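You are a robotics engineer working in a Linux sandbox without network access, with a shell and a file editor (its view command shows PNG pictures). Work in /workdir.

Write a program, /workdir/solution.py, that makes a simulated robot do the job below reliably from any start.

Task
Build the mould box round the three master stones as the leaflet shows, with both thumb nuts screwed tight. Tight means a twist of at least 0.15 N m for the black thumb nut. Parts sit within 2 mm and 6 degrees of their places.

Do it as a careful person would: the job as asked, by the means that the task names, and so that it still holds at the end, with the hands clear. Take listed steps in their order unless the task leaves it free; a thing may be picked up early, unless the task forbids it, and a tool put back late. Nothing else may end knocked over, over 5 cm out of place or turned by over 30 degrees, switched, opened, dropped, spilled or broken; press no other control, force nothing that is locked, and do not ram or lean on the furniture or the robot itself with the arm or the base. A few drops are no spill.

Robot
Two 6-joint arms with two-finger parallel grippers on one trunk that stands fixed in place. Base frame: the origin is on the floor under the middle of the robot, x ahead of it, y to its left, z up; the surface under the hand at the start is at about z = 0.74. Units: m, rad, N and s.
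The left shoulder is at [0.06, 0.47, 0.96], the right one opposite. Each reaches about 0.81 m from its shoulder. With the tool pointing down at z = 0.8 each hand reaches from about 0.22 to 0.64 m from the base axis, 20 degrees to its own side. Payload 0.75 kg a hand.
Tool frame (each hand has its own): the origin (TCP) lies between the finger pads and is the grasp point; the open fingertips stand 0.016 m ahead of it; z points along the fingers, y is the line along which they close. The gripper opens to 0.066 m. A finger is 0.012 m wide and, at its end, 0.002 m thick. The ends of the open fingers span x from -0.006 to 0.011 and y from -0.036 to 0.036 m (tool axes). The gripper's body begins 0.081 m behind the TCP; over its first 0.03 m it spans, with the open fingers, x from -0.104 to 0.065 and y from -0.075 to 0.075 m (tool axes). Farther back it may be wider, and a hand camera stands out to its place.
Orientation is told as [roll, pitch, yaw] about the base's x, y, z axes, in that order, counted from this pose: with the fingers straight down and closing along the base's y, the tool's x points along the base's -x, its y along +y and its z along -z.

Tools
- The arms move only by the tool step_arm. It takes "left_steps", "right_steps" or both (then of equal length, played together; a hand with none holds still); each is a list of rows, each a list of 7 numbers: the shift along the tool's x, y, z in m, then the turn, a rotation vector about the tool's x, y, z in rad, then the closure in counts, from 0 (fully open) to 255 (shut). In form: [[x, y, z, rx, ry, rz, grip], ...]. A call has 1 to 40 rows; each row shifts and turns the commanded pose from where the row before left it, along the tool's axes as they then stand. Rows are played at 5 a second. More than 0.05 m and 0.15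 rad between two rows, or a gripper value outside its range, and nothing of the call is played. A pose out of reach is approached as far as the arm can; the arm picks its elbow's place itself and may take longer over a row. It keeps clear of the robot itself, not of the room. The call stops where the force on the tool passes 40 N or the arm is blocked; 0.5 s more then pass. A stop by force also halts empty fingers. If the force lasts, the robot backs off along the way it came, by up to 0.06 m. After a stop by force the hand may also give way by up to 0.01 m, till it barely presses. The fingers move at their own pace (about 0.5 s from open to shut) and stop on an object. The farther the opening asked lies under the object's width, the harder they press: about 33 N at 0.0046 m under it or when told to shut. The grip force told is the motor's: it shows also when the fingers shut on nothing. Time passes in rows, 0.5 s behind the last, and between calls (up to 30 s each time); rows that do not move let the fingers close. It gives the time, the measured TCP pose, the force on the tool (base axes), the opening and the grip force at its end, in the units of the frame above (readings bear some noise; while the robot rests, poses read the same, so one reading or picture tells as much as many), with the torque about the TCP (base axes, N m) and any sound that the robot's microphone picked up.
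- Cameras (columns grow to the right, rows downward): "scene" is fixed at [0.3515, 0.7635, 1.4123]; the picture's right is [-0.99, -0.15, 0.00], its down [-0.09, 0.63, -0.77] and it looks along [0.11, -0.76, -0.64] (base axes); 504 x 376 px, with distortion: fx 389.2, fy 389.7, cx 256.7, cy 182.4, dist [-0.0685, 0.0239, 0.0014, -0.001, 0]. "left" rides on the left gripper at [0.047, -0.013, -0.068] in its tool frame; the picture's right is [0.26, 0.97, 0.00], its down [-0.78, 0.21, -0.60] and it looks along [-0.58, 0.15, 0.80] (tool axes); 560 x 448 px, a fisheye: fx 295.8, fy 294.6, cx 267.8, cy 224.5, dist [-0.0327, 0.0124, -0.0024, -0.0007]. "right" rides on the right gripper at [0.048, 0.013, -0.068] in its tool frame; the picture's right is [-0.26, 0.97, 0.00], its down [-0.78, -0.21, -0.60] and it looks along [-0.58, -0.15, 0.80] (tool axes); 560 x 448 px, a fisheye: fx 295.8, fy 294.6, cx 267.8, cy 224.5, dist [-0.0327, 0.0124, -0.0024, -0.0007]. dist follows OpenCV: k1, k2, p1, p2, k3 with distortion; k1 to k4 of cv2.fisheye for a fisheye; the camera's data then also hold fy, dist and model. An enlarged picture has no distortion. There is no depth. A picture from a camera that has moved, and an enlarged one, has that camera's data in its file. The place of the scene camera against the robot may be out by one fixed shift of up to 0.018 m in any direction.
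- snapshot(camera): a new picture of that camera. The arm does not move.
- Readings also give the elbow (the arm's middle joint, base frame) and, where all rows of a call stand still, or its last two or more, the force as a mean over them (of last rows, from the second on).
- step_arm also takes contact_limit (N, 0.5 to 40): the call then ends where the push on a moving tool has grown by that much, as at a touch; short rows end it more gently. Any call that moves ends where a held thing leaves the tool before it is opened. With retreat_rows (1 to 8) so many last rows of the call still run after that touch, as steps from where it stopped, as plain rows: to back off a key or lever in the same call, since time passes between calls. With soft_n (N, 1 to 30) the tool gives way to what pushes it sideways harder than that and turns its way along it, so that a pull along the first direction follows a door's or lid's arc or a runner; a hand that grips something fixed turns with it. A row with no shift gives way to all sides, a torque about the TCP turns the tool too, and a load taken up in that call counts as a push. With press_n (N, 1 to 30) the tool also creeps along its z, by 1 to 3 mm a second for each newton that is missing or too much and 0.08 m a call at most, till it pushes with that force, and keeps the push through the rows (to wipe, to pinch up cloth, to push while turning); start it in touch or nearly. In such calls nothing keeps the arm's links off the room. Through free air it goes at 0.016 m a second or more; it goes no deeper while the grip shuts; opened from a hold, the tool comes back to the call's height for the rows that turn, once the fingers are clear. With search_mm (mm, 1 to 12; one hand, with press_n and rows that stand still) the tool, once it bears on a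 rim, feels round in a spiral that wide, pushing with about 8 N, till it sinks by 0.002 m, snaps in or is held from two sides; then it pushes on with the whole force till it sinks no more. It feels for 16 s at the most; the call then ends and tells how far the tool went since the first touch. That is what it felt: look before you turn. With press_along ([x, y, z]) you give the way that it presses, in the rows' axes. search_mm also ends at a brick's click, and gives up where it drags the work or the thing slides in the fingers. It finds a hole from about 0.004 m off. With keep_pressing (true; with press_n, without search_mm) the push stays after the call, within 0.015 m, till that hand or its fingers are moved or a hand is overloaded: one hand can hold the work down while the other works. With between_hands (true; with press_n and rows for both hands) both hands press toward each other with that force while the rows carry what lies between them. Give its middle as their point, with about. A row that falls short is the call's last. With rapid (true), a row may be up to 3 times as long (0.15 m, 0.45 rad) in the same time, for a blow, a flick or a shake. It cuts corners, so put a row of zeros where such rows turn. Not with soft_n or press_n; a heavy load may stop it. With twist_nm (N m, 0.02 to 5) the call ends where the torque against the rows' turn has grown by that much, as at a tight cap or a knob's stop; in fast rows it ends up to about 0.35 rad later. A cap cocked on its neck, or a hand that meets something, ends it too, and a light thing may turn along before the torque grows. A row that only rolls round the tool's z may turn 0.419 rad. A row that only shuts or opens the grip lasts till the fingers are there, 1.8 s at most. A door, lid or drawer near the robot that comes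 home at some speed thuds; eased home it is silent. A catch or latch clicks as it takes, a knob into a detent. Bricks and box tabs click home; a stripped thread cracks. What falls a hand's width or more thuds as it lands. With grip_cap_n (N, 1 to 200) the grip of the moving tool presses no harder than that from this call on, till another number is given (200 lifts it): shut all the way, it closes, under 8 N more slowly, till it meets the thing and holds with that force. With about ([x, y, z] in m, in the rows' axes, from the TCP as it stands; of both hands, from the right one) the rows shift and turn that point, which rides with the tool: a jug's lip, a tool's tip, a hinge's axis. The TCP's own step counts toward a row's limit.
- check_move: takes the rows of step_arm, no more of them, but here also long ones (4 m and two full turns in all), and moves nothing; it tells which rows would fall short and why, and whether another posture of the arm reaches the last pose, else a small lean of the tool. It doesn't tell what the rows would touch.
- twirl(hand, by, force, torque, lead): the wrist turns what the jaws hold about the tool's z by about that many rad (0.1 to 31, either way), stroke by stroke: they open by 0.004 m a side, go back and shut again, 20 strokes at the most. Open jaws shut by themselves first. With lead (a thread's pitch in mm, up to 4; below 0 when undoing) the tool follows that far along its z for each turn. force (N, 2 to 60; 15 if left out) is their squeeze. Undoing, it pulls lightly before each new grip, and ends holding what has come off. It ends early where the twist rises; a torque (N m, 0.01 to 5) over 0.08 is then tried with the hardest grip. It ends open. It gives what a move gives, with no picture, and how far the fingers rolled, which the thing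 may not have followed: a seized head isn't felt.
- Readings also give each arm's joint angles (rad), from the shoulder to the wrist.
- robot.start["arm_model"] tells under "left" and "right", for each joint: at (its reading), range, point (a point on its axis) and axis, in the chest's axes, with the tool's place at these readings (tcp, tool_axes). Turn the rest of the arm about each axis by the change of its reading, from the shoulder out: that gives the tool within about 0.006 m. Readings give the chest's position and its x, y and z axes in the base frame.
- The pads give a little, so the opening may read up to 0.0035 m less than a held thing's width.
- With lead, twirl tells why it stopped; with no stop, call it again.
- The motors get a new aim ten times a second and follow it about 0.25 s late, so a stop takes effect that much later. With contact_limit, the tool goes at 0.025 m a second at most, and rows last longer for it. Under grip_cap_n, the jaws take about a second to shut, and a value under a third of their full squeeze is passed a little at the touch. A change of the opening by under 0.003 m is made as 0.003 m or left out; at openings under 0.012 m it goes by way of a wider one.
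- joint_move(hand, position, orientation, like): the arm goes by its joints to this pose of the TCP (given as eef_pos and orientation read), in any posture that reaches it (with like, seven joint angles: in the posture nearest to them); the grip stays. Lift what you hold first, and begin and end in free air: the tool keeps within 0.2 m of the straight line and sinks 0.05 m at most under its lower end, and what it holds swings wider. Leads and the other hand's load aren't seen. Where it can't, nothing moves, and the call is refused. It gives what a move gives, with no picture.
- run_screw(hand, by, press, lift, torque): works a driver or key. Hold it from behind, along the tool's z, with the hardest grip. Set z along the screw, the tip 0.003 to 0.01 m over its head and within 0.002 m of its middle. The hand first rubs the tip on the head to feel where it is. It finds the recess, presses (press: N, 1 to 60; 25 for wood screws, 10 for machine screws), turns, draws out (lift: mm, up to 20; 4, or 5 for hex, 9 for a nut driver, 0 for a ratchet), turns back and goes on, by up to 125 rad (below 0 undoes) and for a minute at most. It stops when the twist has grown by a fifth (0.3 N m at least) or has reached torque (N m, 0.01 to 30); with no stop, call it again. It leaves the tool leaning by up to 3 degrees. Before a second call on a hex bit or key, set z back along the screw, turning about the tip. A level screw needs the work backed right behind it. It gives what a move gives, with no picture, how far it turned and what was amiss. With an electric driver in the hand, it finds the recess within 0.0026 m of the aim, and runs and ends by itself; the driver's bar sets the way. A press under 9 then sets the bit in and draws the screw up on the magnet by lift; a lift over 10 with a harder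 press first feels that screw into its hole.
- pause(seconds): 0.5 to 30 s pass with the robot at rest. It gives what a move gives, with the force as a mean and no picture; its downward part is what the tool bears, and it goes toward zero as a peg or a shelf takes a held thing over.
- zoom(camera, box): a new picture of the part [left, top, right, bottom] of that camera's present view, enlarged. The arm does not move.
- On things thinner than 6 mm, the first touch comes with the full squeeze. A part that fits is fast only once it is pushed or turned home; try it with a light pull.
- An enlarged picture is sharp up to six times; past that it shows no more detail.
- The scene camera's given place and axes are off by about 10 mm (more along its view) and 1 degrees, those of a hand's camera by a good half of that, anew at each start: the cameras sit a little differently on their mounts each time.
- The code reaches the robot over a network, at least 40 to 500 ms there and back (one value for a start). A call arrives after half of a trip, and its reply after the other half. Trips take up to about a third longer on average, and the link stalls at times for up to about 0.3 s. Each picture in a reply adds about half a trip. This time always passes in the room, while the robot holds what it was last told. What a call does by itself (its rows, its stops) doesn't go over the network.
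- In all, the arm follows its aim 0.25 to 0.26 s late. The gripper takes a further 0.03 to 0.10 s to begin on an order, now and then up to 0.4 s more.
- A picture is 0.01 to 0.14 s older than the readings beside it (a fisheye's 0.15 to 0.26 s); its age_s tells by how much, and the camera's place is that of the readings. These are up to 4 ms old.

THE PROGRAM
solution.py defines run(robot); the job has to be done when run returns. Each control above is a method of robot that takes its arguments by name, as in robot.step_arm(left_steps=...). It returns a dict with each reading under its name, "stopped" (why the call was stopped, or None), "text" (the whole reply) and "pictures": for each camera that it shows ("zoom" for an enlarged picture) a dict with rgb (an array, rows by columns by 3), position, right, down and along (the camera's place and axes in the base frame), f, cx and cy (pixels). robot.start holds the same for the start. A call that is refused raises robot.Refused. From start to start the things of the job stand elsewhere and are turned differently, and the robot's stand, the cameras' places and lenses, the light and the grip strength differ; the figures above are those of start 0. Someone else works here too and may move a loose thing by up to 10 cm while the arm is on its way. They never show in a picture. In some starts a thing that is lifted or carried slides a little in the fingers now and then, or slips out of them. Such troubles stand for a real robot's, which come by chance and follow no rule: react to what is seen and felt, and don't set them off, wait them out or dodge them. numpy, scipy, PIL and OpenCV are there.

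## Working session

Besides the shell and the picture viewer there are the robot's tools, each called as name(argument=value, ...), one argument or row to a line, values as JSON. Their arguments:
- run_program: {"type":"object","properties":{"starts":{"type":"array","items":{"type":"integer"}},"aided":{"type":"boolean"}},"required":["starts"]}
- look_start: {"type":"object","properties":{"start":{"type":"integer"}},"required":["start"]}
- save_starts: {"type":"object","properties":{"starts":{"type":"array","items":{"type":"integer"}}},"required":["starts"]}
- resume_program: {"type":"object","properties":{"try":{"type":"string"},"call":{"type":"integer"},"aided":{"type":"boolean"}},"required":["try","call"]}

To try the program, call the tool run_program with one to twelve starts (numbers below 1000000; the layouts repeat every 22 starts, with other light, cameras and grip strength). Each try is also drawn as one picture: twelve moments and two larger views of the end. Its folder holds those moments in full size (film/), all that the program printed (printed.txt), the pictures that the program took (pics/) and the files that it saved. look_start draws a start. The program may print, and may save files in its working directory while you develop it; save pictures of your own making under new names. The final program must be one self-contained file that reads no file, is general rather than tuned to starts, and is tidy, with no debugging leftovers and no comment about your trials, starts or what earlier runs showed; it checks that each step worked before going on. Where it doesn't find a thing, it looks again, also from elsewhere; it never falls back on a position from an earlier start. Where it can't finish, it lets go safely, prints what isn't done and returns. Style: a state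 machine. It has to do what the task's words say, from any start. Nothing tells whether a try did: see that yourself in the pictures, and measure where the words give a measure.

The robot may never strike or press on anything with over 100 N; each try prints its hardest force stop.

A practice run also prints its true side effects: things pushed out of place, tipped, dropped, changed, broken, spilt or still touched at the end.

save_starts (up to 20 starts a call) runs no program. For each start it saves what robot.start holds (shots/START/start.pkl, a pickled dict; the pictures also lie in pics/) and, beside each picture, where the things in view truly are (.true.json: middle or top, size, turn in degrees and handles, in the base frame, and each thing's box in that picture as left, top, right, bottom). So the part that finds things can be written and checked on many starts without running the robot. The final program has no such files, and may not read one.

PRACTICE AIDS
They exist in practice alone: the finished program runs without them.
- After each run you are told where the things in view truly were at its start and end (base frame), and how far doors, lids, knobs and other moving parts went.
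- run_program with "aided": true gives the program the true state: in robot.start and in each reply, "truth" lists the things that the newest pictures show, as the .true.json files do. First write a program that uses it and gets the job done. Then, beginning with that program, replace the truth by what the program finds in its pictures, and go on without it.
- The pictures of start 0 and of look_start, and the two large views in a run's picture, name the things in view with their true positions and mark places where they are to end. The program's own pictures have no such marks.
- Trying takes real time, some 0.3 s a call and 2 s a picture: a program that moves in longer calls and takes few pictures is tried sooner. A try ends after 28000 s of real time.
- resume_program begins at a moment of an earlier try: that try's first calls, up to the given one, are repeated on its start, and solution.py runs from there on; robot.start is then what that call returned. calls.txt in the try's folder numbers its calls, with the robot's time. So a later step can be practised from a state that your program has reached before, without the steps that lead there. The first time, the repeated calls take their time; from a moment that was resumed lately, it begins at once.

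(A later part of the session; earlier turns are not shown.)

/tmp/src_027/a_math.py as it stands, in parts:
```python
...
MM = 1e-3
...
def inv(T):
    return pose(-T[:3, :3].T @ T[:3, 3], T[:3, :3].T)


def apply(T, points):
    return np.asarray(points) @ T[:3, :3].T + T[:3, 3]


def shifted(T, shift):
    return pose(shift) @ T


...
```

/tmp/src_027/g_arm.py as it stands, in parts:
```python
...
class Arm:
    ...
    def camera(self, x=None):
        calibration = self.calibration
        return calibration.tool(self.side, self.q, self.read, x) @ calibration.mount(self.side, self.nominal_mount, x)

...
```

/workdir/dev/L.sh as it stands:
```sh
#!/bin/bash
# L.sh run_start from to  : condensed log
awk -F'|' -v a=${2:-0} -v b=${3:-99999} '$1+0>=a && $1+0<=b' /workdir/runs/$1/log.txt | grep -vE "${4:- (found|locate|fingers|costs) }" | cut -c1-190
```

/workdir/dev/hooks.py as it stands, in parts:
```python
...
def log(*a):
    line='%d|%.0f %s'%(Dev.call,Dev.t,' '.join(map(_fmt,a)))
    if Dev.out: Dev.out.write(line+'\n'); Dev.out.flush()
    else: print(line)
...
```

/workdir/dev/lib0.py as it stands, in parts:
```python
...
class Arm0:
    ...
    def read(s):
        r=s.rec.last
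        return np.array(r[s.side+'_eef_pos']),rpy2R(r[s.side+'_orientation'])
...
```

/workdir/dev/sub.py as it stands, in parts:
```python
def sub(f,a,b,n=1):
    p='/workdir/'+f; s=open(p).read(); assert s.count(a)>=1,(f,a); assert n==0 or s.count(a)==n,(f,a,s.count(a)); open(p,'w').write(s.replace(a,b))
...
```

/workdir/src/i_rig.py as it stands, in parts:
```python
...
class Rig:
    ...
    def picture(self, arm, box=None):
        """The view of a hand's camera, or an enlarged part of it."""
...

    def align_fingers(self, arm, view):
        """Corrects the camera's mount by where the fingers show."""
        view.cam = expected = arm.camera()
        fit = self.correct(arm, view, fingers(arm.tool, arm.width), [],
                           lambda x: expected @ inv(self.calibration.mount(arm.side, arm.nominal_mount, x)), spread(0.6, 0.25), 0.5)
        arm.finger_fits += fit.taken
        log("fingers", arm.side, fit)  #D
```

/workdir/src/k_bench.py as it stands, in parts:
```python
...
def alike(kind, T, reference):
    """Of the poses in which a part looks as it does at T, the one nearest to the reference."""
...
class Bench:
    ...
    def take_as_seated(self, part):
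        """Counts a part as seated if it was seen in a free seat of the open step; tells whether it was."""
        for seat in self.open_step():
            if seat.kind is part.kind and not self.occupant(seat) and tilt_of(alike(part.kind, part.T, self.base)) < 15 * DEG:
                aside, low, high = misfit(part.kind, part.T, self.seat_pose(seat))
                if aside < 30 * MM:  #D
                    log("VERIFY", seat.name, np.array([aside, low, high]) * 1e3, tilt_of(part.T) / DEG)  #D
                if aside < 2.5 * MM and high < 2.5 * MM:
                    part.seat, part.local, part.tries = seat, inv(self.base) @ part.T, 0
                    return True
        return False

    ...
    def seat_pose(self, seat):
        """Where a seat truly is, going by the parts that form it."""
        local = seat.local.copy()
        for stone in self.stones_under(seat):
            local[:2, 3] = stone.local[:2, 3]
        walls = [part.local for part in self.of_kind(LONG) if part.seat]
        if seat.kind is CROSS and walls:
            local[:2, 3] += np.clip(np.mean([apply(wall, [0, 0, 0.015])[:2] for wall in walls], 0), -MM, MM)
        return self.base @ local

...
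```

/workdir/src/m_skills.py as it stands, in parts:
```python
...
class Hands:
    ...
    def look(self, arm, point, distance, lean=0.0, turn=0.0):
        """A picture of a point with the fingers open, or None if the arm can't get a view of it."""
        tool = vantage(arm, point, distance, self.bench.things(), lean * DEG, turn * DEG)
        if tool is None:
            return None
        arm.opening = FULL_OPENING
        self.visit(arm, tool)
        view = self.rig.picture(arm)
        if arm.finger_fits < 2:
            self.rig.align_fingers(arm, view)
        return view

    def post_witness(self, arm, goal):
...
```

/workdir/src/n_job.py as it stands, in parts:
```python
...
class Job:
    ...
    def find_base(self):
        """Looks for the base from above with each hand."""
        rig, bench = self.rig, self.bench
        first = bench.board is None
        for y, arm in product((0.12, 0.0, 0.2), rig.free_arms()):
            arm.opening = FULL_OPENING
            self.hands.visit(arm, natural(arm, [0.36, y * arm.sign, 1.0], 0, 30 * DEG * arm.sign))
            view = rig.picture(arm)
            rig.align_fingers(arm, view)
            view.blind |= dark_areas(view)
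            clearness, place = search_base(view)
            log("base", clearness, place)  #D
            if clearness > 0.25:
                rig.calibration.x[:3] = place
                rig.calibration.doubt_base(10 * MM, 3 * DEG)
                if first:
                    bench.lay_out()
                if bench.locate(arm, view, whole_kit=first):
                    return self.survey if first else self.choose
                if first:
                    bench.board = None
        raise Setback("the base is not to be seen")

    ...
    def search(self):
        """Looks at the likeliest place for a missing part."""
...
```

```bash
cd /workdir; head -20 src/a_math.py; cat > /tmp/e.py <<'E'
exec(open('/workdir/dev/sub.py').read())
sub('i_rig','''    def align_fingers(self, arm, view):
        """Corrects the camera's mount by where the fingers show."""
        view.cam = expected = arm.camera()
''','''    def align_fingers(self, arm):
        """Corrects the camera's mount by the fingers' outlines; the dark tones are levelled to hide the edges within them."""
        view = self.picture(arm)
        view.rgb, expected = np.maximum(view.rgb, 0.3 * np.percentile(view.rgb, 90)), view.cam
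''')
sub('m_skills','''        view = self.rig.picture(arm)
        if arm.finger_fits < 2:
            self.rig.align_fingers(arm, view)
        return view
''','''        if arm.finger_fits < 2:
            self.rig.align_fingers(arm)
        return self.rig.picture(arm)
''')
sub('n_job','''            view = rig.picture(arm)
            rig.align_fingers(arm, view)
''','''            rig.align_fingers(arm)
            view = rig.picture(arm)
''')
E
cat dev/sub.py; python /tmp/e.py; grep -n "SETBACK\|leg .*cone\|leg .*stone" runs/030_start30/log.txt runs/030_start41/log.txt | cut -c1-200
```

```text
from contextlib import suppress
from functools import cached_property, partial
from itertools import product

import cv2
import numpy as np
from scipy.ndimage import gaussian_filter1d
from scipy.optimize import linear_sum_assignment
from scipy.spatial import ConvexHull
from scipy.spatial.transform import Rotation

# ---------------------------------------------------------------- rigid motions

X, Y, Z = np.eye(3)
MM = 1e-3
DEG = np.pi / 180
TOOL_DOWN = np.diag([-1.0, 1.0, -1.0])


def rot(vector):
def sub(f,a,b,n=1):
    p='/workdir/'+f; s=open(p).read(); assert s.count(a)>=1,(f,a); assert n==0 or s.count(a)==n,(f,a,s.count(a)); open(p,'w').write(s.replace(a,b))
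def cut(f,a,b,new):
    p='/workdir/'+f; s=open(p).read(); i=s.index(a); j=s.index(b,i) if b else len(s); open(p,'w').write(s[:i]+new+s[j:])
runs/030_start30/log.txt:51:45|81 leg right small stone <479.6 -506.9 755.1 tilt24/-86 yaw3> to small stone <-5.2 0.0 17.0 tilt142/0 yaw180> 5.55
runs/030_start30/log.txt:88:74|128 leg right oval stone <371.0 -322.8 757.3 tilt0/42 yaw-47> to oval stone <-6.6 0.0 16.2 tilt135/0 yaw180> 4.85
runs/030_start30/log.txt:121:97|159 leg right round stone <343.9 -175.5 757.1 tilt0/-73 yaw1> to round stone <1.3 0.0 17.9 tilt170/0 yaw180> 3.60
runs/030_start30/log.txt:157:124|195 leg left cone <479.3 191.9 769.0 tilt0/-82 yaw-70> to None <-3.4 0.0 23.1 tilt150/0 yaw180> 6.49
runs/030_start30/log.txt:176:142|237 leg left cone <355.5 294.6 756.5 tilt79/2 yaw2> to cone of the round stone <-7.6 0.0 21.1 tilt130/0 yaw180> 5.26
runs/030_start30/log.txt:273:225|382 SETBACK the cone doesn't go in
runs/030_start30/log.txt:356:296|500 SETBACK the cone doesn't go in
runs/030_start30/log.txt:366:304|516 leg right round stone <513.2 -104.6 767.4 tilt1/-158 yaw29> to round stone <1.3 0.0 17.9 tilt170/0 yaw180> 3.58
runs/030_start30/log.txt:375:310|530 leg left cone <356.5 295.5 756.9 tilt79/2 yaw3> to cone of the round stone <-7.6 0.0 21.1 tilt130/0 yaw180> 5.61
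runs/030_start30/log.txt:418:343|590 leg right cone <382.2 -18.2 757.0 tilt79/179 yaw179> to cone of the small stone <-3.4 0.0 23.1 tilt150/0 yaw180> 4.43
runs/030_start30/log.txt:458:374|648 leg left cone <469.6 273.6 768.2 tilt0/-29 yaw20> to cone of the oval stone <-5.2 0.0 22.5 tilt142/0 yaw180> 4.26
runs/030_start41/log.txt:41:37|72 leg right oval stone <348.8 -234.9 757.5 tilt0/36 yaw20> to None <3.6 0.0 17.5 tilt180/0 yaw180> 6.65
runs/030_start41/log.txt:62:53|99 leg left oval stone <388.7 -28.9 759.4 tilt1/-110 yaw-89> to oval stone <-5.2 0.0 17.0 tilt142/0 yaw180> 4.98
runs/030_start41/log.txt:99:80|149 leg right small stone <364.5 -112.6 757.1 tilt0/-11 yaw22> to small stone <-5.2 0.0 17.0 tilt142/0 yaw180> 4.77
runs/030_start41/log.txt:108:92|177 SETBACK the right arm was stopped
runs/030_start41/log.txt:120:100|192 leg right small stone <366.5 -110.9 756.4 tilt0/23 yaw20> to small stone <-5.2 0.0 17.0 tilt142/0 yaw180> 5.03
runs/030_start41/log.txt:156:128|234 leg right round stone <422.4 -378.0 757.6 tilt0/87 yaw-40> to round stone <-3.4 0.0 17.6 tilt150/0 yaw180> 4.16
runs/030_start41/log.txt:191:155|278 leg left cone <564.2 421.9 751.1 tilt69/104 yaw108> to cone of the small stone <-6.6 0.0 21.7 tilt135/0 yaw180> 4.74
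runs/030_start41/log.txt:199:161|294 leg left cone <567.8 431.6 750.3 tilt81/97 yaw98> to cone of the small stone <-6.6 0.0 21.7 tilt135/0 yaw180> 4.69
runs/030_start41/log.txt:293:243|439 SETBACK the cone doesn't go in
runs/030_start41/log.txt:378:316|566 SETBACK the cone doesn't go in
runs/030_start41/log.txt:387:324|585 leg right small stone <517.3 -74.6 767.1 tilt1/164 yaw0> to small stone <-5.2 0.0 17.0 tilt142/0 yaw180> 4.65
runs/030_start41/log.txt:396:330|600 leg left cone <609.0 279.2 768.5 tilt0/-133 yaw-80> to cone of the small stone <-6.6 0.0 21.7 tilt135/0 yaw180> 4.84
runs/030_start41/log.txt:404:336|617 leg left cone <569.3 431.7 753.0 tilt81/98 yaw96> to cone of the small stone <-6.6 0.0 21.7 tilt135/0 yaw180> 4.83
runs/030_start41/log.txt:448:370|677 leg left cone <613.5 290.2 769.5 tilt1/-76 yaw-50> to cone of the round stone <-3.4 0.0 23.1 tilt150/0 yaw180> 3.77
runs/030_start41/log.txt:492:402|723 leg left cone <414.0 321.2 768.3 tilt0/167 yaw30> to cone of the oval stone <-1.1 0.0 23.4 tilt160/0 yaw180> 3.70Traceback (most recent call last):
  File "/tmp/e.py", line 2, in <module>
    sub('i_rig','''    def align_fingers(self, arm, view):
    ~~~^^^^^^^^^^^^^^^^^^^^^^^^^^^^^^^^^^^^^^^^^^^^^^^^^^^
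            """Corrects the camera's mount by where the fingers show."""
            ^^^^^^^^^^^^^^^^^^^^^^^^^^^^^^^^^^^^^^^^^^^^^^^^^^^^^^^^^^^^
    ...<4 lines>...
            view.rgb, expected = np.maximum(view.rgb, 0.3 * np.percentile(view.rgb, 90)), view.cam
            ^^^^^^^^^^^^^^^^^^^^^^^^^^^^^^^^^^^^^^^^^^^^^^^^^^^^^^^^^^^^^^^^^^^^^^^^^^^^^^^^^^^^^^
    ''')
    ^^^^
  File "<string>", line 2, in sub
FileNotFoundError: [Errno 2] No such file or directory: '/workdir/i_rig'
```

```bash
cd /workdir; sed -i "s#sub('\([a-z]_[a-z]*\)'#sub('src/\1.py'#" /tmp/e.py; python /tmp/e.py; dev/L.sh 030_start30 97 175 " (found|fingers|costs|settle|==) " | cut -c1-150
```

```text
97|159 sight oval stone [0.5 -0.1 -0.1 -0.0 -0.4 -0.8] 0.78
97|159    TRUE [1.0 82.0 4.0] est-true [-0.5 0.1 -0.1] foot/top [-5.0 13.0] tilt 0 base [512.0 -91.0] -90.00 est [511.2 -98.6] -0.84
97|159 VERIFY oval stone [0.9 -0.4 0.2] 0.36
97|159 leg right round stone <343.9 -175.5 757.1 tilt0/-73 yaw1> to round stone <1.3 0.0 17.9 tilt170/0 yaw180> 3.60
100|165 locate fit(n449 s0.77 [1.1 -0.2 0.5 -0.1 0.0 0.2]) [511.7 -98.7 -12.5]
101|165 sight round stone [0.0 0.2 0.3 0.1 -0.6 0.4] 0.53
101|165    TRUE [-163.0 -77.0 -6.0] est-true [-1.0 0.8 -0.6] foot/top [-15.0 3.0] tilt 0 base [512.0 -91.0] -90.00 est [511.7 -98.7] -0.72
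103|169 close in [0.9 0.5 -1.0 -0.1 -0.2 -0.3]
104|170 width 53.20
106|173 locate fit(n344 s0.77 [0.3 -0.1 0.7 -0.1 -0.1 0.0]) [511.9 -98.8 -12.1]
107|173 gauge [1.1 0.1 -0.5 -0.2 0.6 -0.1] 0.61
107|173    TRUE [-163.0 -77.0 45.0] est-true [-2.2 0.9 -1.3] foot/top [35.0 54.0] tilt 0 base [512.0 -91.0] -90.00 est [511.9 -98.8] -0.69
110|178 locate fit(n532 s0.68 [-0.5 -1.3 -0.6 0.0 0.1 0.1]) [511.4 -99.7 -11.5]
111|178 gauge [-0.0 -0.1 0.1 0.1 -0.1 -0.1] 0.62
111|178    TRUE [2.0 -1.0 29.0] est-true [0.1 1.4 -0.9] foot/top [20.0 38.0] tilt 1 base [512.0 -91.0] -90.00 est [511.4 -99.7] -0.66
111|178 INSERT 0 [2.2 23.9 24.4] [2.1 0.4 24.1 -0.4 -0.4 -0.1]
116|186   dip [3.7 2.8 10.0]
117|189   heel [1.5 -0.1 0.2]
118|191   home [0.9 -0.5 -0.2]
119|191 locate fit(n516 s0.69 [-1.4 0.1 -0.1 -0.0 0.0 -0.1]) [510.3 -99.7 -12.5]
120|191 gauge [0.2 0.1 -0.3 0.0 0.4 -0.0] 0.74
120|191    TRUE [0.0 0.0 5.0] est-true [0.4 0.4 -0.9] foot/top [-5.0 14.0] tilt 1 base [512.0 -92.0] -90.00 est [510.3 -99.7] -0.71
120|191 INSERT 1 [0.5 -0.2 0.3] [0.4 0.4 0.1 -0.4 0.4 0.1]
123|195 locate fit(n659 s0.76 [-0.2 -0.6 -0.1 -0.1 0.2 0.1]) [509.9 -100.1 -11.3]
124|195 sight round stone [1.4 1.2 -0.6 0.2 -0.6 0.1] 0.78
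124|195    TRUE [0.0 1.0 4.0] est-true [1.4 0.2 -0.6] foot/top [-5.0 13.0] tilt 0 base [512.0 -92.0] -90.00 est [509.9 -100.1] -0.64
124|195 VERIFY round stone [1.9 -0.9 -0.3] 0.64
124|195 leg left cone <479.3 191.9 769.0 tilt0/-82 yaw-70> to None <-3.4 0.0 23.1 tilt150/0 yaw180> 6.49
129|217 locate fit(n87 s0.77 [1.1 -0.6 0.5 -0.1 -0.0 -0.2]) [510.0 -100.3 -11.6]
130|217 sight cone [-0.1 0.6 0.6 0.2 -0.2 0.1] 0.72
130|217    TRUE [-37.0 293.0 4.0] est-true [1.5 0.2 1.7] foot/top [-15.0 23.0] tilt 0 base [512.0 -92.0] -90.00 est [510.0 -100.3] -0.66
131|219 close in [-1.1 0.2 -0.5 0.1 0.1 0.2]
132|221 width 17.60
134|223 locate fit(n69 s0.74 [1.3 -0.2 0.4 -0.1 -0.0 -0.0]) [510.3 -100.5 -12.1]
135|223 gauge [0.9 -0.0 0.3 -0.5 0.7 0.4] 0.65
135|223    TRUE [-37.0 292.0 55.0] est-true [0.8 -0.3 1.0] foot/top [36.0 75.0] tilt 1 base [512.0 -92.0] -90.00 est [510.3 -100.5] -0.70
138|232 locate fit(n705 s0.79 [0.9 -0.6 0.4 -0.2 0.1 -0.0]) [510.6 -101.1 -12.3]
139|232 gauge [-0.1 -0.1 -0.1 -0.1 -0.1 0.0] 0.69
139|232    TRUE [-129.0 80.0 12.0] est-true [-0.2 -0.1 0.4] foot/top [-4.0 29.0] tilt 78 base [512.0 -92.0] -90.00 est [510.6 -101.1] -0.70
142|237 leg left cone <355.5 294.6 756.5 tilt79/2 yaw2> to cone of the round stone <-7.6 0.0 21.1 tilt130/0 yaw180> 5.26
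145|254 locate fit(n0 s0.00 [0.0 0.0 0.0 0.0 0.0 0.0] REJECTED) [510.6 -101.1 -12.3]
146|254 sight cone [0.2 0.1 1.9 -0.1 -0.1 0.1] 0.72
146|254    TRUE [-161.0 393.0 -8.0] est-true [0.4 1.5 2.4] foot/top [-23.0 7.0] tilt 78 base [512.0 -92.0] -90.00 est [510.6 -101.1] -0.70
147|256 close in [0.8 0.4 -1.2 -0.0 -0.1 0.0]
148|257 width 17.60
150|260 locate fit(n0 s0.00 [0.0 0.0 0.0 0.0 0.0 0.0] REJECTED) [510.6 -101.1 -12.3]
151|260 gauge [0.2 -0.4 0.2 0.1 0.1 -0.0] 0.63
151|260    TRUE [-162.0 394.0 44.0] est-true [0.2 1.9 1.1] foot/top [29.0 58.0] tilt 78 base [512.0 -92.0] -90.00 est [510.6 -101.1] -0.70
154|267 locate fit(n569 s0.70 [0.3 -0.8 1.3 0.1 -0.0 0.4]) [510.8 -101.4 -7.7]
155|267 gauge [-0.4 -0.0 -0.0 0.1 3.9 0.0] 0.65
155|267    TRUE [3.0 0.0 52.0] est-true [-0.6 1.1 0.6] foot/top [33.0 72.0] tilt 1 base [512.0 -92.0] -90.00 est [510.8 -101.4] -0.44
155|267 INSERT 0 [0.7 34.0 34.0] [1.0 -0.1 33.9 2.2 2.9 0.0]
160|274 locate fit(n549 s0.65 [-0.2 0.9 -0.5 0.1 -0.0 0.1]) [510.7 -100.5 -6.7]
161|274 gauge [0.4 0.2 -1.6 0.4 -1.7 -0.9] 0.56
161|274    TRUE [3.0 0.0 35.0] est-true [-0.7 0.1 2.4] foot/top [15.0 56.0] tilt 5 base [512.0 -92.0] -90.00 est [510.7 -100.5] -0.38
161|274 INSERT 1 [2.1 18.7 18.7] [1.0 -1.0 18.7 -2.0 -0.9 0.1]
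165|280   feel 0 [1.4 15.0 15.0]
166|284   feel 1.20 [2.0 14.9 14.9]
167|287   feel 2.20 [1.8 15.0 15.0]
169|289 locate fit(n592 s0.66 [0.5 -0.5 0.6 -0.1 -0.0 -0.1]) [511.1 -101.1 -7.9]
170|289 gauge [0.1 -0.2 0.2 -0.4 0.6 0.7] 0.62
170|289    TRUE [3.0 0.0 35.0] est-true [-1.8 1.3 0.8] foot/top [15.0 55.0] tilt 3 base [512.0 -92.0] -90.00 est [511.1 -101.1] -0.45
170|289 INSERT 2 [0.5 17.1 17.1] [-0.1 0.1 17.1 0.9 0.1 0.1]
175|297   feel 0 [0.7 14.2 14.2]
```

```bash
cd /workdir; dev/L.sh 030_start30 296 345 " (found|fingers|costs|settle|==|locate) " | cut -c1-150; echo; dev/L.sh 030_start41 100 200 " (found|fingers|costs|settle|==|locate) " | cut -c1-150
```

```text
296|500 gauge [-0.0 0.0 -0.1 0.0 0.0 -0.0] 0.70
296|500    TRUE [3.0 -4.0 38.0] est-true [-0.6 3.7 1.4] foot/top [18.0 58.0] tilt 4 base [514.0 -94.0] -90.00 est [511.8 -105.7] -0.85
296|500 INSERT 8 [1.9 20.7 20.7] [1.1 -1.5 20.7 -0.0 -0.2 -0.0]
296|500 SETBACK the cone doesn't go in
301|511 gauge [-0.3 0.3 2.3 0.0 -1.1 -0.0] 0.67
301|511    TRUE [-161.0 393.0 9.0] est-true [0.4 4.2 0.5] foot/top [-8.0 26.0] tilt 75 base [514.0 -94.0] -90.00 est [511.8 -105.7] -0.85
304|516 leg right round stone <513.2 -104.6 767.4 tilt1/-158 yaw29> to round stone <1.3 0.0 17.9 tilt170/0 yaw180> 3.58
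310|530 sight round stone [1.0 0.4 -1.6 0.2 -0.8 0.1] 0.79
310|530    TRUE [0.0 0.0 4.0] est-true [0.5 0.4 -0.8] foot/top [-5.0 13.0] tilt 0 base [514.0 -94.0] -90.00 est [512.4 -104.0] -0.73
310|530 VERIFY round stone [0.8 -1.1 -0.6] 0.57
310|530 leg left cone <356.5 295.5 756.9 tilt79/2 yaw3> to cone of the round stone <-7.6 0.0 21.1 tilt130/0 yaw180> 5.61
316|551 sight cone [0.1 0.1 1.9 -0.3 -1.0 -0.1] 0.74
316|551    TRUE [-162.0 394.0 -8.0] est-true [0.3 2.7 2.8] foot/top [-23.0 8.0] tilt 77 base [514.0 -94.0] -90.00 est [512.4 -104.0] -0.73
318|555 close in [0.5 -0.7 -0.4 -0.1 -0.3 -0.2]
319|557 width 17.60
322|559 gauge [-0.6 -0.0 0.3 -0.6 3.5 1.0] 0.60
322|559    TRUE [-162.0 393.0 42.0] est-true [1.0 2.5 2.2] foot/top [27.0 57.0] tilt 78 base [514.0 -94.0] -90.00 est [512.4 -104.0] -0.73
326|566 gauge [-0.1 -0.0 -0.0 0.0 -0.0 -0.0] 0.64
326|566    TRUE [0.0 -1.0 48.0] est-true [0.2 0.3 0.8] foot/top [28.0 68.0] tilt 3 base [514.0 -94.0] -90.00 est [512.4 -102.9] -0.53
326|566 INSERT 0 [1.2 30.1 30.1] [-0.4 -1.2 30.1 0.0 0.1 0.3]
331|571 gauge [-0.1 -0.0 -0.1 0.0 0.0 0.0] 0.62
331|571    TRUE [2.0 0.0 33.0] est-true [0.1 -0.2 1.2] foot/top [13.0 53.0] tilt 3 base [514.0 -94.0] -90.00 est [512.2 -102.6] -0.45
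331|571 INSERT 1 [1.6 15.5 15.5] [1.5 -0.6 15.5 -0.0 0.1 0.1]
334|576   feel 0 [0.5 13.9 13.9]
335|580   feel 1.20 [2.1 13.7 13.7]
336|584   feel 2.20 [0.7 10.7 10.7]
337|586   home [1.1 0.2 0.2]
339|586 gauge [1.1 -0.1 -1.8 0.1 6.3 -0.3] 0.51
339|586    TRUE [-1.0 0.0 18.0] est-true [0.2 0.8 1.4] foot/top [-1.0 38.0] tilt 2 base [514.0 -94.0] -90.00 est [512.2 -102.1] -0.45
339|586 INSERT 2 [3.5 0.8 0.8] [-1.4 0.4 0.7 4.0 5.3 -0.0]
343|590 sight cone [0.0 -0.1 0.1 -1.6 -2.8 -0.0] 0.66
343|590    TRUE [-1.0 1.0 18.0] est-true [1.6 -0.6 0.8] foot/top [-1.0 37.0] tilt 0 base [514.0 -94.0] -90.00 est [512.2 -102.3] -0.53
343|590 VERIFY cone of the round stone [1.1 0.1 0.1] 3.23
343|590 leg right cone <382.2 -18.2 757.0 tilt79/179 yaw179> to cone of the small stone <-3.4 0.0 23.1 tilt150/0 yaw180> 4.43

100|192 leg right small stone <366.5 -110.9 756.4 tilt0/23 yaw20> to small stone <-5.2 0.0 17.0 tilt142/0 yaw180> 5.03
104|200 sight small stone [-0.4 -0.2 -0.4 -0.1 -0.6 0.6] 0.56
104|200    TRUE [-153.0 -120.0 -6.0] est-true [0.5 0.6 -2.3] foot/top [-15.0 3.0] tilt 0 base [513.0 9.0] -90.00 est [518.9 8.8] 0.27
107|206 close in [-0.2 0.8 -0.4 -0.1 -0.0 -0.0]
108|208 width 41.10
111|210 gauge [-0.5 -0.8 -1.5 0.1 0.5 0.4] 0.67
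111|210    TRUE [-154.0 -119.0 43.0] est-true [1.2 0.5 -0.1] foot/top [34.0 52.0] tilt 0 base [513.0 9.0] -90.00 est [518.7 8.8] 0.30
115|216 gauge [0.1 0.1 -0.1 -0.0 0.3 0.1] 0.68
115|216    TRUE [-3.0 -79.0 27.0] est-true [1.3 -0.4 -0.7] foot/top [17.0 36.0] tilt 1 base [513.0 9.0] -90.00 est [518.3 8.7] 0.32
115|216 INSERT 0 [3.3 22.0 22.7] [-1.7 2.6 22.3 -0.1 0.6 0.2]
120|225   dip [3.2 1.6 8.5]
121|228   heel [0.7 -0.0 0.2]
122|229   home [0.3 0.0 0.2]
124|229 gauge [0.1 0.0 -0.1 0.0 0.2 -0.0] 0.70
124|229    TRUE [0.0 -81.0 4.0] est-true [1.8 -0.7 -0.0] foot/top [-5.0 14.0] tilt 1 base [512.0 9.0] -90.00 est [517.3 8.4] 0.12
124|229 INSERT 1 [1.9 -0.2 0.1] [1.8 0.3 -0.0 -0.1 0.3 0.2]
128|234 sight small stone [1.2 0.4 -0.9 -0.1 -0.5 0.0] 0.84
128|234    TRUE [0.0 -82.0 4.0] est-true [1.2 0.4 -0.9] foot/top [-5.0 13.0] tilt 0 base [512.0 9.0] -90.00 est [517.6 8.5] 0.10
128|234 VERIFY small stone [1.3 -1.2 -0.6] 0.54
128|234 leg right round stone <422.4 -378.0 757.6 tilt0/87 yaw-40> to round stone <-3.4 0.0 17.6 tilt150/0 yaw180> 4.16
132|242 sight round stone [-0.2 0.5 0.7 0.4 -0.0 -0.5] 0.58
132|242    TRUE [-96.0 -385.0 -6.0] est-true [1.4 -0.5 -0.7] foot/top [-15.0 3.0] tilt 0 base [512.0 9.0] -90.00 est [517.6 8.5] 0.10
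135|248 close in [-0.4 -0.8 -1.6 -0.2 0.5 0.1]
136|250 width 52.80
139|252 gauge [-0.0 -0.6 -0.7 -0.1 -0.5 0.1] 0.62
139|252    TRUE [-99.0 -385.0 43.0] est-true [1.2 -0.8 -0.2] foot/top [34.0 53.0] tilt 1 base [512.0 9.0] -90.00 est [517.6 8.5] 0.10
143|261 gauge [0.1 -0.1 -0.2 0.4 -0.0 -0.2] 0.72
143|261    TRUE [-4.0 -1.0 26.0] est-true [1.4 0.5 -0.6] foot/top [17.0 35.0] tilt 0 base [512.0 9.0] -90.00 est [516.9 8.2] 0.02
143|261 INSERT 0 [2.6 21.3 21.6] [-2.6 -0.5 21.4 -0.3 0.1 -0.2]
147|268   dip [2.9 1.6 8.6]
148|271   heel [0.9 0.6 0.8]
149|273   home [1.1 0.8 1.0]
151|273 gauge [0.3 0.0 -0.2 0.0 0.8 0.0] 0.73
151|273    TRUE [-1.0 -1.0 5.0] est-true [1.1 1.2 -0.4] foot/top [-5.0 15.0] tilt 2 base [511.0 8.0] -90.00 est [516.2 7.3] 0.03
151|273 INSERT 1 [0.1 0.2 1.1] [0.1 0.2 0.6 -0.7 0.6 0.1]
155|278 sight round stone [0.3 0.5 -0.6 0.2 -0.5 0.0] 0.89
155|278    TRUE [-1.0 0.0 4.0] est-true [1.3 0.5 -0.6] foot/top [-5.0 13.0] tilt 0 base [511.0 8.0] -90.00 est [515.9 7.3] 0.02
155|278 VERIFY round stone [0.6 -0.9 -0.4] 0.48
155|278 leg left cone <564.2 421.9 751.1 tilt69/104 yaw108> to cone of the small stone <-6.6 0.0 21.7 tilt135/0 yaw180> 4.74
161|294 sight cone [-0.3 -0.0 2.0 -1.9 -0.1 0.1] 0.75
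161|294 leg left cone <567.8 431.6 750.3 tilt81/97 yaw98> to cone of the small stone <-6.6 0.0 21.7 tilt135/0 yaw180> 4.69
165|299 sight cone [-0.0 0.3 1.8 -0.5 -0.2 0.1] 0.71
166|302 close in [-0.8 0.7 -0.2 -0.0 0.1 0.1]
167|303 width 17.50
170|306 gauge [-0.5 -0.1 -0.3 0.0 -0.2 -0.1] 0.69
174|316 gauge [-0.2 -0.2 -1.2 0.1 3.9 -0.1] 0.68
174|316    TRUE [3.0 -83.0 46.0] est-true [-1.2 2.0 1.3] foot/top [26.0 65.0] tilt 1 base [511.0 8.0] -90.00 est [516.3 7.0] 0.06
174|316 INSERT 0 [1.6 28.6 28.6] [0.6 0.6 28.6 2.7 3.3 -0.0]
180|323 gauge [-0.1 0.0 0.0 -0.0 -0.2 0.0] 0.63
180|323    TRUE [3.0 -82.0 32.0] est-true [-0.6 1.5 2.0] foot/top [12.0 52.0] tilt 3 base [511.0 8.0] -90.00 est [516.2 7.0] 0.12
180|323 INSERT 1 [1.7 15.3 15.3] [1.2 1.2 15.3 0.1 0.1 0.1]
185|332   feel 0 [1.1 15.8 15.8]
186|336   feel 1.20 [1.5 15.3 15.3]
187|340   feel 2.20 [2.1 15.7 15.7]
190|341 gauge [0.3 0.0 -0.7 0.1 -0.4 -0.1] 0.65
190|341    TRUE [3.0 -83.0 37.0] est-true [-1.3 1.5 1.3] foot/top [17.0 57.0] tilt 3 base [511.0 8.0] -90.00 est [516.5 7.3] 0.01
190|341 INSERT 2 [0.6 19.6 19.6] [0.6 0.1 19.6 -0.7 -0.2 0.1]
193|347   feel 0 [1.5 16.0 16.0]
194|351   feel 1.20 [3.0 15.4 15.4]
195|355   feel 2.20 [1.6 15.8 15.8]
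198|356 gauge [-0.0 -0.0 0.2 0.0 0.7 0.0] 0.70
198|356    TRUE [3.0 -83.0 37.0] est-true [-0.7 1.3 2.1] foot/top [17.0 57.0] tilt 3 base [511.0 8.0] -90.00 est [515.6 7.1] 0.08
198|356 INSERT 3 [1.0 20.4 20.4] [1.1 -0.1 20.4 0.2 0.4 -0.3]
```

```bash
cd /workdir; cat > dev/bias.py <<'E'
import sys,re,glob,numpy as np,collections
np.set_printoptions(precision=2,suppress=True,linewidth=200)
rows=collections.defaultdict(list)
for d in sorted(sum((glob.glob('/workdir/runs/%s_*'%r) for r in sys.argv[1:]),[])):
    st=None;cur=None;prev=''
    for l in open(d+'/log.txt'):
        m=re.search(r' == (\w+)',l)
        if m: st=m.group(1)
        m=re.search(r' leg (\w)\w+ (\w+) .*?tilt(\d+)/.* to (.*?) <.*tilt(\d+)/(-?\d+)',l)
        if m:
            kind=m.group(2) if m.group(2) not in('oval','round','small') else 'stone'
            cur=dict(key=(kind,m.group(1),'lying' if int(m.group(3))>45 else ''),ins=[],rel=[],n=0); rows[cur['key']].append(cur)
        m=re.search(r'TRUE \[(.*?)\] est-true \[(.*?)\]',l)
        if m and cur:
            e=np.array(m.group(2).split(),float)
            if st=='insert' and np.abs(e).max()<8: cur['ins'].append(e)
            if st=='release' and np.abs(e).max()<8: cur['rel'].append(e)
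        if ' INSERT ' in l: cur['n']+=1
for k in sorted(rows):
    v=[r for r in rows[k] if r['ins']]
    if not v: continue
    a=np.array([np.mean(r['ins'],0) for r in v]); b=np.array([r['rel'][0] for r in v if r['rel']])
    print(k,len(v),'held',a.mean(0),a.std(0),'released',b.mean(0),b.std(0),'tries',np.bincount([r['n'] for r in v]))
E
python dev/bias.py 030 029
```

```text
('cone', 'l', '') 22 held [-0.08  0.23  0.56] [0.69 0.46 0.38] released [-0.19  0.32  1.1 ] [0.56 0.47 0.39] tries [ 0  0  0 18  2  1  0  0  0  1]
('cone', 'l', 'lying') 5 held [-0.61  0.81  1.09] [0.59 0.5  0.39] released [0.2  0.53 1.1 ] [1.   0.94 0.22] tries [0 0 1 2 0 0 0 0 0 0 0 0 0 0 0 0 0 0 2]
('cone', 'r', '') 6 held [-0.18  0.11  0.82] [0.81 0.28 0.4 ] released [-0.38 -0.02  1.47] [0.85 0.21 0.2 ] tries [0 0 0 6]
('cone', 'r', 'lying') 5 held [-0.31  0.11  0.85] [0.29 0.14 0.53] released [-0.46  0.52  1.58] [0.59 0.72 0.39] tries [0 0 0 4 1]
('cross', 'l', '') 9 held [0.45 0.36 0.31] [0.53 0.35 0.25] released [0.23 0.66 0.02] [0.52 0.31 0.76] tries [0 0 0 0 0 9]
('cross', 'r', '') 46 held [-0.06 -0.09  0.25] [0.53 0.51 0.25] released [-0.07 -0.25  0.38] [0.58 0.67 0.41] tries [ 0  0  0  0  2 40  3  1]
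('long', 'l', '') 26 held [-0.39 -0.27  0.12] [0.88 0.56 0.45] released [-0.39  0.06 -0.16] [0.52 0.45 0.25] tries [ 0  0 13  4  3  0  0  0  0  0  0  0  0  0  1  0  0  0  5]
('long', 'r', '') 6 held [-0.27 -0.21 -0.13] [0.4  0.36 0.24] released [ 0.17 -0.18 -0.6 ] [0.05 0.38 0.08] tries [0 0 5 0 1]
('stone', 'l', '') 8 held [ 0.88  0.22 -0.22] [0.26 0.28 0.28] released [ 0.4  -0.09 -0.31] [0.45 0.67 0.17] tries [0 0 8]
('stone', 'r', '') 28 held [ 0.93  0.16 -0.46] [0.61 0.49 0.3 ] released [ 0.66  0.3  -0.71] [0.75 0.5  0.29] tries [ 0  0 28]
('thumb', 'l', '') 20 held [-0.15  0.44  0.85] [0.66 0.48 0.31] released [0.06 0.53 1.02] [0.77 0.72 0.27] tries [ 0  0  0 16  1  2  0  1]
('thumb', 'r', '') 16 held [-0.21  0.06  0.67] [0.59 0.56 0.63] released [-0.42  0.14  1.06] [0.74 0.81 0.49] tries [ 0  0  0 16]
```

```bash
cd /workdir; cat > /tmp/e.py <<'E'
exec(open('/workdir/dev/sub.py').read())
sub('src/k_bench.py','''                    part.seat, part.local, part.tries = seat, inv(self.base) @ part.T, 0
''','''                    place = alike(part.kind, self.seat_pose(seat), part.T)
                    play = np.clip((part.T - place)[:3, 3] * [0.4, 0.4, 0], -0.4 * MM, 0.4 * MM)
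                    part.seat, part.local, part.tries = seat, inv(self.base) @ shifted(place, play), 0
''')
sub('src/k_bench.py','''            local[:2, 3] += np.clip(np.mean([apply(wall, [0, 0, 0.015])[:2] for wall in walls], 0), -MM, MM)
''','''            local[1, 3] += np.mean(walls, 0)[1, 3]
''')
E
python /tmp/e.py; cat dev/N.sh; dev/N.sh 030_start38 | cut -c1-400; dev/L.sh 030_start38 975 1040 " (found|fingers|costs|settle|==) " | cut -c1-170
```

```text
#!/bin/bash
# nut digest
grep -E "stroke|twists|NUT|STOPPED|SETBACK|draw |drawn|YAWS" /workdir/runs/$1/log.txt | awk '/stroke|draw /{f=1} f' | sed -E 's/\|[0-9]+ twists//; s/^[0-9]+\|[0-9]+ YAWS /y/; s/\.0\b//g; s/([0-9])\.[0-9]([] ])/\1\2/g' | grep -v "${2:-^y}" | tr '\n' ' ' | cut -c1-${3:-2600}; echo
117|211 draw right <-69 0 11 tilt168/90 yaw-90> 0.15 [-19 8 0] 126|228 drawn [-13 4 0 0 -0 -1] 20.40 417|785 STOPPED stopped in row 7 (right hand): the held thing left the tool; the comma 418|786 SETBACK the right arm was stopped 573|1046 stroke right <-1 3 10 tilt180/0 yaw-70> 180.00 585 [5 9 4 1 6 8 1] 29.00 597 [7 14 4 7 8 6 6] 29.00 610 [1 9 4 0 -4 2 -0] 28.80 622 [8 9 9 12 10 10 11] 28.60 634

976|1831 locate fit(n530 s0.59 [0.1 -0.5 0.2 0.2 0.1 -0.0]) [543.6 -154.2 -20.4]
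976|1831    TRUE [0.7 134.0 55.0] est-true [-0.8 1.7 4.5] foot/top [47.0 63.0] tilt 0 base [546.0 -153.0] -91.00 est [543.6 -154.2] -1.17
978|1835 close in [-0.6 0.1 -0.5 0.1 0.2 0.1]
982|1843 twists [-13.6 -17.0 -2.9] 28.30
985|1847 locate fit(n525 s0.60 [1.3 -0.5 0.2 0.2 0.1 -0.2]) [544.1 -154.7 -24.1]
985|1847    TRUE [-0.7 135.1 55.0] est-true [-0.4 0.9 4.5] foot/top [47.0 63.0] tilt 0 base [546.0 -154.0] -92.00 est [544.1 -154.7] -1.38
986|1849 close in [-0.5 -0.3 -0.8 0.0 -0.2 -0.1]
990|1857 twists [-8.0 -13.0 -14.2] 28.30
993|1862 locate fit(n500 s0.64 [-0.1 -1.0 0.1 0.2 0.1 0.1]) [544.2 -155.4 -23.2]
993|1862    TRUE [-0.7 134.1 54.0] est-true [0.7 2.0 5.5] foot/top [46.0 62.0] tilt 0 base [546.0 -154.0] -92.00 est [544.2 -155.4] -1.33
997|1868 close in [-0.5 0.7 -2.8 0.2 0.2 0.3]
1001|1876 twists [-8.3 -16.4 -7.3] 28.30
1004|1881 locate fit(n528 s0.61 [0.1 -0.9 0.0 0.1 0.1 -0.0]) [544.2 -156.0 -23.7]
1004|1881    TRUE [-0.7 135.1 54.0] est-true [0.5 1.0 5.5] foot/top [46.0 62.0] tilt 0 base [546.0 -155.0] -92.00 est [544.2 -156.0] -1.36
1006|1884 close in [0.3 0.4 1.8 -0.1 -0.2 0.2]
1010|1892 twists [-6.9 -14.8 -0.0] 28.30
1013|1896 locate fit(n534 s0.60 [2.1 -0.8 0.6 0.1 0.1 -0.4]) [545.1 -157.1 -30.2]
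1013|1896    TRUE [0.3 134.1 54.0] est-true [-2.2 2.3 5.5] foot/top [46.0 62.0] tilt 0 base [547.0 -156.0] -92.00 est [545.1 -157.1] -1.73
1015|1900 close in [-0.6 -0.9 0.6 0.1 -0.0 -0.1]
1019|1908 twists [-14.3 -10.4 2.0] 28.30
1022|1913 locate fit(n534 s0.58 [3.0 -2.8 0.3 0.1 0.1 -0.5]) [546.5 -159.7 -38.2]
1022|1913    TRUE [1.3 135.1 54.0] est-true [-3.9 2.9 5.5] foot/top [46.0 62.0] tilt 0 base [549.0 -160.0] -92.00 est [546.5 -159.7] -2.19
1026|1920 close in [-1.1 0.1 -2.1 0.1 0.3 -0.3]
1030|1928 twists [-16.9 -12.1 -7.2] 28.30
1033|1932 locate fit(n505 s0.54 [3.9 -2.7 0.2 0.1 0.2 -0.6]) [548.3 -162.4 -48.1]
1033|1932    TRUE [-0.0 134.2 54.0] est-true [-3.3 3.8 5.5] foot/top [46.0 62.0] tilt 0 base [551.0 -162.0] -93.00 est [548.3 -162.4] -2.76
1036|1938 close in [-0.6 0.3 -0.1 0.3 0.0 -0.1]
1040|1946 twists [-3.5 -15.3 3.4] 28.30
```

```bash
cd /workdir; grep -E "stroke|twists|NUT|STOPPED|SETBACK|TRUE" runs/030_start38/log.txt | awk -F'|' '$1>=735' | sed -E 's/est-true.*foot\/top//; s/ est \[.*//' | cut -c1-140 | awk '/TRUE/{t=$0; sub(/.*TRUE/,"",t); next}{print $0 " @" t}'
```

```text
739|1406 twists [29.0 32.9 33.9] 28.80 @
743|1410 NUT 6.29 [22.4 30.4] True [-0.1 -0.4 -5.2 0.2 -0.0 20.0] @ [-0.3 -134.1 53.0]  [45.0 61.0] tilt 0 base [548.0 -146.0] -92.00
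743|1410 stroke left <-5.1 0.9 9.5 tilt142/-10 yaw170> 60.00 @ [-0.3 -134.1 53.0]  [45.0 61.0] tilt 0 base [548.0 -146.0] -92.00
754|1438 twists [1.6 2.2 -0.2] 29.00 @ [-0.7 135.1 59.0]  [51.0 67.0] tilt 0 base [548.0 -146.0] -92.00
763|1454 twists [6.2 -7.0 3.2] 29.00 @ [0.3 135.1 59.0]  [51.0 67.0] tilt 0 base [547.0 -146.0] -92.00
771|1469 twists [2.5 1.8 -6.2] 29.00 @ [0.3 134.1 59.0]  [51.0 67.0] tilt 0 base [547.0 -146.0] -92.00
780|1484 twists [-4.6 -5.3 -2.6] 29.00 @ [0.3 135.1 58.0]  [50.0 66.0] tilt 0 base [548.0 -147.0] -92.00
788|1500 twists [5.3 -5.2 -6.3] 29.00 @ [-0.7 134.1 58.0]  [50.0 66.0] tilt 0 base [548.0 -147.0] -92.00
799|1519 twists [1.5 6.5 3.8] 29.00 @ [1.3 135.1 58.0]  [50.0 66.0] tilt 0 base [548.0 -148.0] -92.00
808|1535 twists [2.5 1.6 -2.8] 29.10 @ [-0.7 135.1 58.0]  [50.0 66.0] tilt 0 base [548.0 -148.0] -92.00
818|1553 twists [0.5 -1.1 4.4] 29.10 @ [0.3 134.1 58.0]  [50.0 66.0] tilt 0 base [547.0 -148.0] -92.00
827|1569 twists [1.9 -4.4 -2.0] 29.10 @ [-0.7 135.1 58.0]  [50.0 66.0] tilt 0 base [546.0 -148.0] -92.00
836|1585 twists [1.3 -0.4 -0.8] 29.10 @ [0.7 134.0 57.0]  [49.0 65.0] tilt 0 base [546.0 -148.0] -91.00
845|1601 twists [-4.1 3.2 -6.5] 29.10 @ [1.6 135.0 57.0]  [49.0 65.0] tilt 0 base [546.0 -149.0] -91.00
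853|1615 twists [-4.5 1.1 0.1] 29.10 @ [0.6 135.0 57.0]  [49.0 65.0] tilt 0 base [546.0 -149.0] -91.00
864|1634 twists [1.4 0.1 0.1] 29.00 @ [0.7 134.0 57.0]  [49.0 65.0] tilt 0 base [546.0 -149.0] -91.00
872|1648 twists [-3.9 0.6 3.8] 28.60 @ [0.7 134.0 57.0]  [49.0 65.0] tilt 0 base [545.0 -149.0] -91.00
881|1664 twists [-0.7 -1.7 -7.5] 28.30 @ [-0.4 135.0 57.0]  [49.0 65.0] tilt 0 base [545.0 -150.0] -91.00
891|1682 twists [-6.1 -2.2 0.2] 28.30 @ [0.7 134.0 56.0]  [48.0 64.0] tilt 0 base [544.0 -150.0] -91.00
899|1696 twists [-5.2 -6.3 2.0] 28.30 @ [-0.4 135.0 56.0]  [48.0 64.0] tilt 0 base [544.0 -151.0] -91.00
907|1710 twists [-3.5 7.9 -3.8] 28.30 @ [0.7 134.0 56.0]  [48.0 64.0] tilt 0 base [545.0 -151.0] -91.00
915|1725 twists [4.0 0.1 2.8] 28.30 @ [-0.3 134.0 56.0]  [48.0 64.0] tilt 0 base [545.0 -151.0] -91.00
926|1744 twists [-1.3 -0.2 2.3] 28.30 @ [0.7 134.0 56.0]  [48.0 64.0] tilt 0 base [544.0 -151.0] -91.00
935|1760 twists [-15.4 4.4 -5.3] 28.30 @ [-0.3 134.0 56.0]  [48.0 64.0] tilt 0 base [545.0 -151.0] -91.00
943|1774 twists [-15.8 -20.6 7.2] 28.30 @ [0.6 135.0 55.0]  [47.0 63.0] tilt 0 base [545.0 -152.0] -91.00
954|1793 twists [-5.1 -9.6 -7.0] 28.30 @ [0.7 134.0 55.0]  [47.0 63.0] tilt 0 base [545.0 -152.0] -91.00
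965|1812 twists [0.1 -8.6 -6.6] 28.30 @ [0.6 135.0 55.0]  [47.0 63.0] tilt 0 base [545.0 -153.0] -91.00
973|1827 twists [-14.2 -16.2 -5.2] 28.30 @ [1.6 135.0 55.0]  [47.0 63.0] tilt 0 base [545.0 -153.0] -91.00
982|1843 twists [-13.6 -17.0 -2.9] 28.30 @ [0.7 134.0 55.0]  [47.0 63.0] tilt 0 base [546.0 -153.0] -91.00
990|1857 twists [-8.0 -13.0 -14.2] 28.30 @ [-0.7 135.1 55.0]  [47.0 63.0] tilt 0 base [546.0 -154.0] -92.00
1001|1876 twists [-8.3 -16.4 -7.3] 28.30 @ [-0.7 134.1 54.0]  [46.0 62.0] tilt 0 base [546.0 -154.0] -92.00
1010|1892 twists [-6.9 -14.8 -0.0] 28.30 @ [-0.7 135.1 54.0]  [46.0 62.0] tilt 0 base [546.0 -155.0] -92.00
1019|1908 twists [-14.3 -10.4 2.0] 28.30 @ [0.3 134.1 54.0]  [46.0 62.0] tilt 0 base [547.0 -156.0] -92.00
1030|1928 twists [-16.9 -12.1 -7.2] 28.30 @ [1.3 135.1 54.0]  [46.0 62.0] tilt 0 base [549.0 -160.0] -92.00
1040|1946 twists [-3.5 -15.3 3.4] 28.30 @ [-0.0 134.2 54.0]  [46.0 62.0] tilt 0 base [551.0 -162.0] -93.00
1052|1967 twists [-2.4 -10.8 -1.8] 28.30 @ [-1.1 135.1 54.0]  [46.0 62.0] tilt 0 base [550.0 -163.0] -93.00
1064|1989 twists [-4.6 -12.0 -18.6] 28.30 @ [-0.0 134.2 53.0]  [45.0 61.0] tilt 0 base [553.0 -167.0] -93.00
1067|1993 SETBACK the left arm can't reach there @ [-1.4 134.2 53.0]  [45.0 61.0] tilt 0 base [554.0 -170.0] -94.00
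1071|2001 stroke right <-0.6 -3.3 10.1 tilt150/80 yaw-100> 70.00 @ [-1.4 134.2 53.0]  [45.0 61.0] tilt 0 base [554.0 -170.0] -94.00
1083|2030 twists [-7.0 -10.2 -16.5 -6.9 5.5] 28.30 @ [-1.4 134.2 53.0]  [45.0 61.0] tilt 0 base [554.0 -170.0] -94.00
1092|2046 twists [-7.2 -8.6 5.6 19.3] 29.00 @ [-0.4 134.3 53.0]  [45.0 61.0] tilt 0 base [554.0 -170.0] -94.00
1103|2063 twists [6.8 5.8 14.4 16.2 39.2] 28.20 @ [1.0 134.2 53.0]  [45.0 61.0] tilt 0 base [554.0 -170.0] -93.00
1107|2067 NUT 0.45 [16.3 36.2] True [-0.3 0.4 -5.3 -0.5 0.3 -39.3] @ [-1.4 134.2 53.0]  [45.0 61.0] tilt 0 base [554.0 -170.0] -94.00
```

```bash
cd /workdir; ls runs/030_start38 runs/030_start38/film; cat runs/030_start38/printed.txt; cat dev/tr.py | head -20; python - <<'E'
import json,glob
for s in range(22):
    f=glob.glob('/workdir/shots/%d/pics/*.true.json'%s)
    for g in f:
        t=json.load(open(g)); t=t if isinstance(t,list) else t.get('things',t)
        b=[x for x in t if 'base' in x['name']]
        if b: print(s,b[0]['centre'],b[0]['yaw']); break
E
```

```text
runs/030_start38:
calls.txt
ck
film
film.png
log.txt
ov
pics
printed.txt
replies.pkl
solution.py

runs/030_start38/film:
00_0s.png
01_51s.png
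02_104s.png
03_199s.png
04_315s.png
05_496s.png
06_723s.png
07_893s.png
08_1099s.png
09_1431s.png
10_1760s.png
11_2075s.png
Setback: the right arm was stopped
Setback: the left arm can't reach there
The mould box is built and both nuts are tight.
calls 1109 t 2075.3 real 3423 seated 14 setbacks 2
sys.path.insert(0,'/workdir'); import tools_truth
NAMES={'oval master stone':OVAL,'round master stone':ROUND,'small master stone':SMALL,'orange sprue cone':CONE,'black thumb nut':NUT,'long white wall':LONG,'teal cross wall':CROSS}
def true_parts(s):
    seen={}
    for x in tools_truth.truth(s%22)+tools_truth.truth(s%22+22): seen[(x['name'],tuple(np.round(x['centre'],2)))]=x
    out=[]
    for x in seen.values():
        if x['name'] in NAMES:
            k=NAMES[x['name']]
            if any(o[0] is k and norm(o[1][:3,3]-x['centre'])<.01 for o in out): continue
            out.append((k,pose(x['centre'],about_z((x['yaw']+(90 if k.material==STONE else 0))*DEG)),x['tilt']))
        if 'base' in x['name']: B=pose([*x['centre'][:2],BASE_TOP])
    return B,out
0 [0.513, 0.009, 0.785] -90.0
1 [0.463, 0.009, 0.785] -90.0
2 [0.463, -0.091, 0.785] -90.0
3 [0.513, 0.009, 0.785] -90.0
4 [0.463, 0.009, 0.785] -90.0
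5 [0.513, 0.009, 0.785] -90.0
6 [0.563, -0.041, 0.785] -90.0
7 [0.463, 0.009, 0.785] -90.0
8 [0.513, -0.091, 0.785] -90.0
9 [0.513, -0.041, 0.785] -90.0
10 [0.463, -0.091, 0.785] -90.0
11 [0.463, 0.009, 0.785] -90.0
12 [0.463, -0.091, 0.785] -90.0
13 [0.463, -0.091, 0.785] -90.0
14 [0.463, -0.091, 0.785] -90.0
15 [0.463, 0.009, 0.785] -90.0
16 [0.563, -0.141, 0.785] -90.0
17 [0.563, 0.009, 0.785] -90.0
19 [0.513, 0.009, 0.785] -90.0
```

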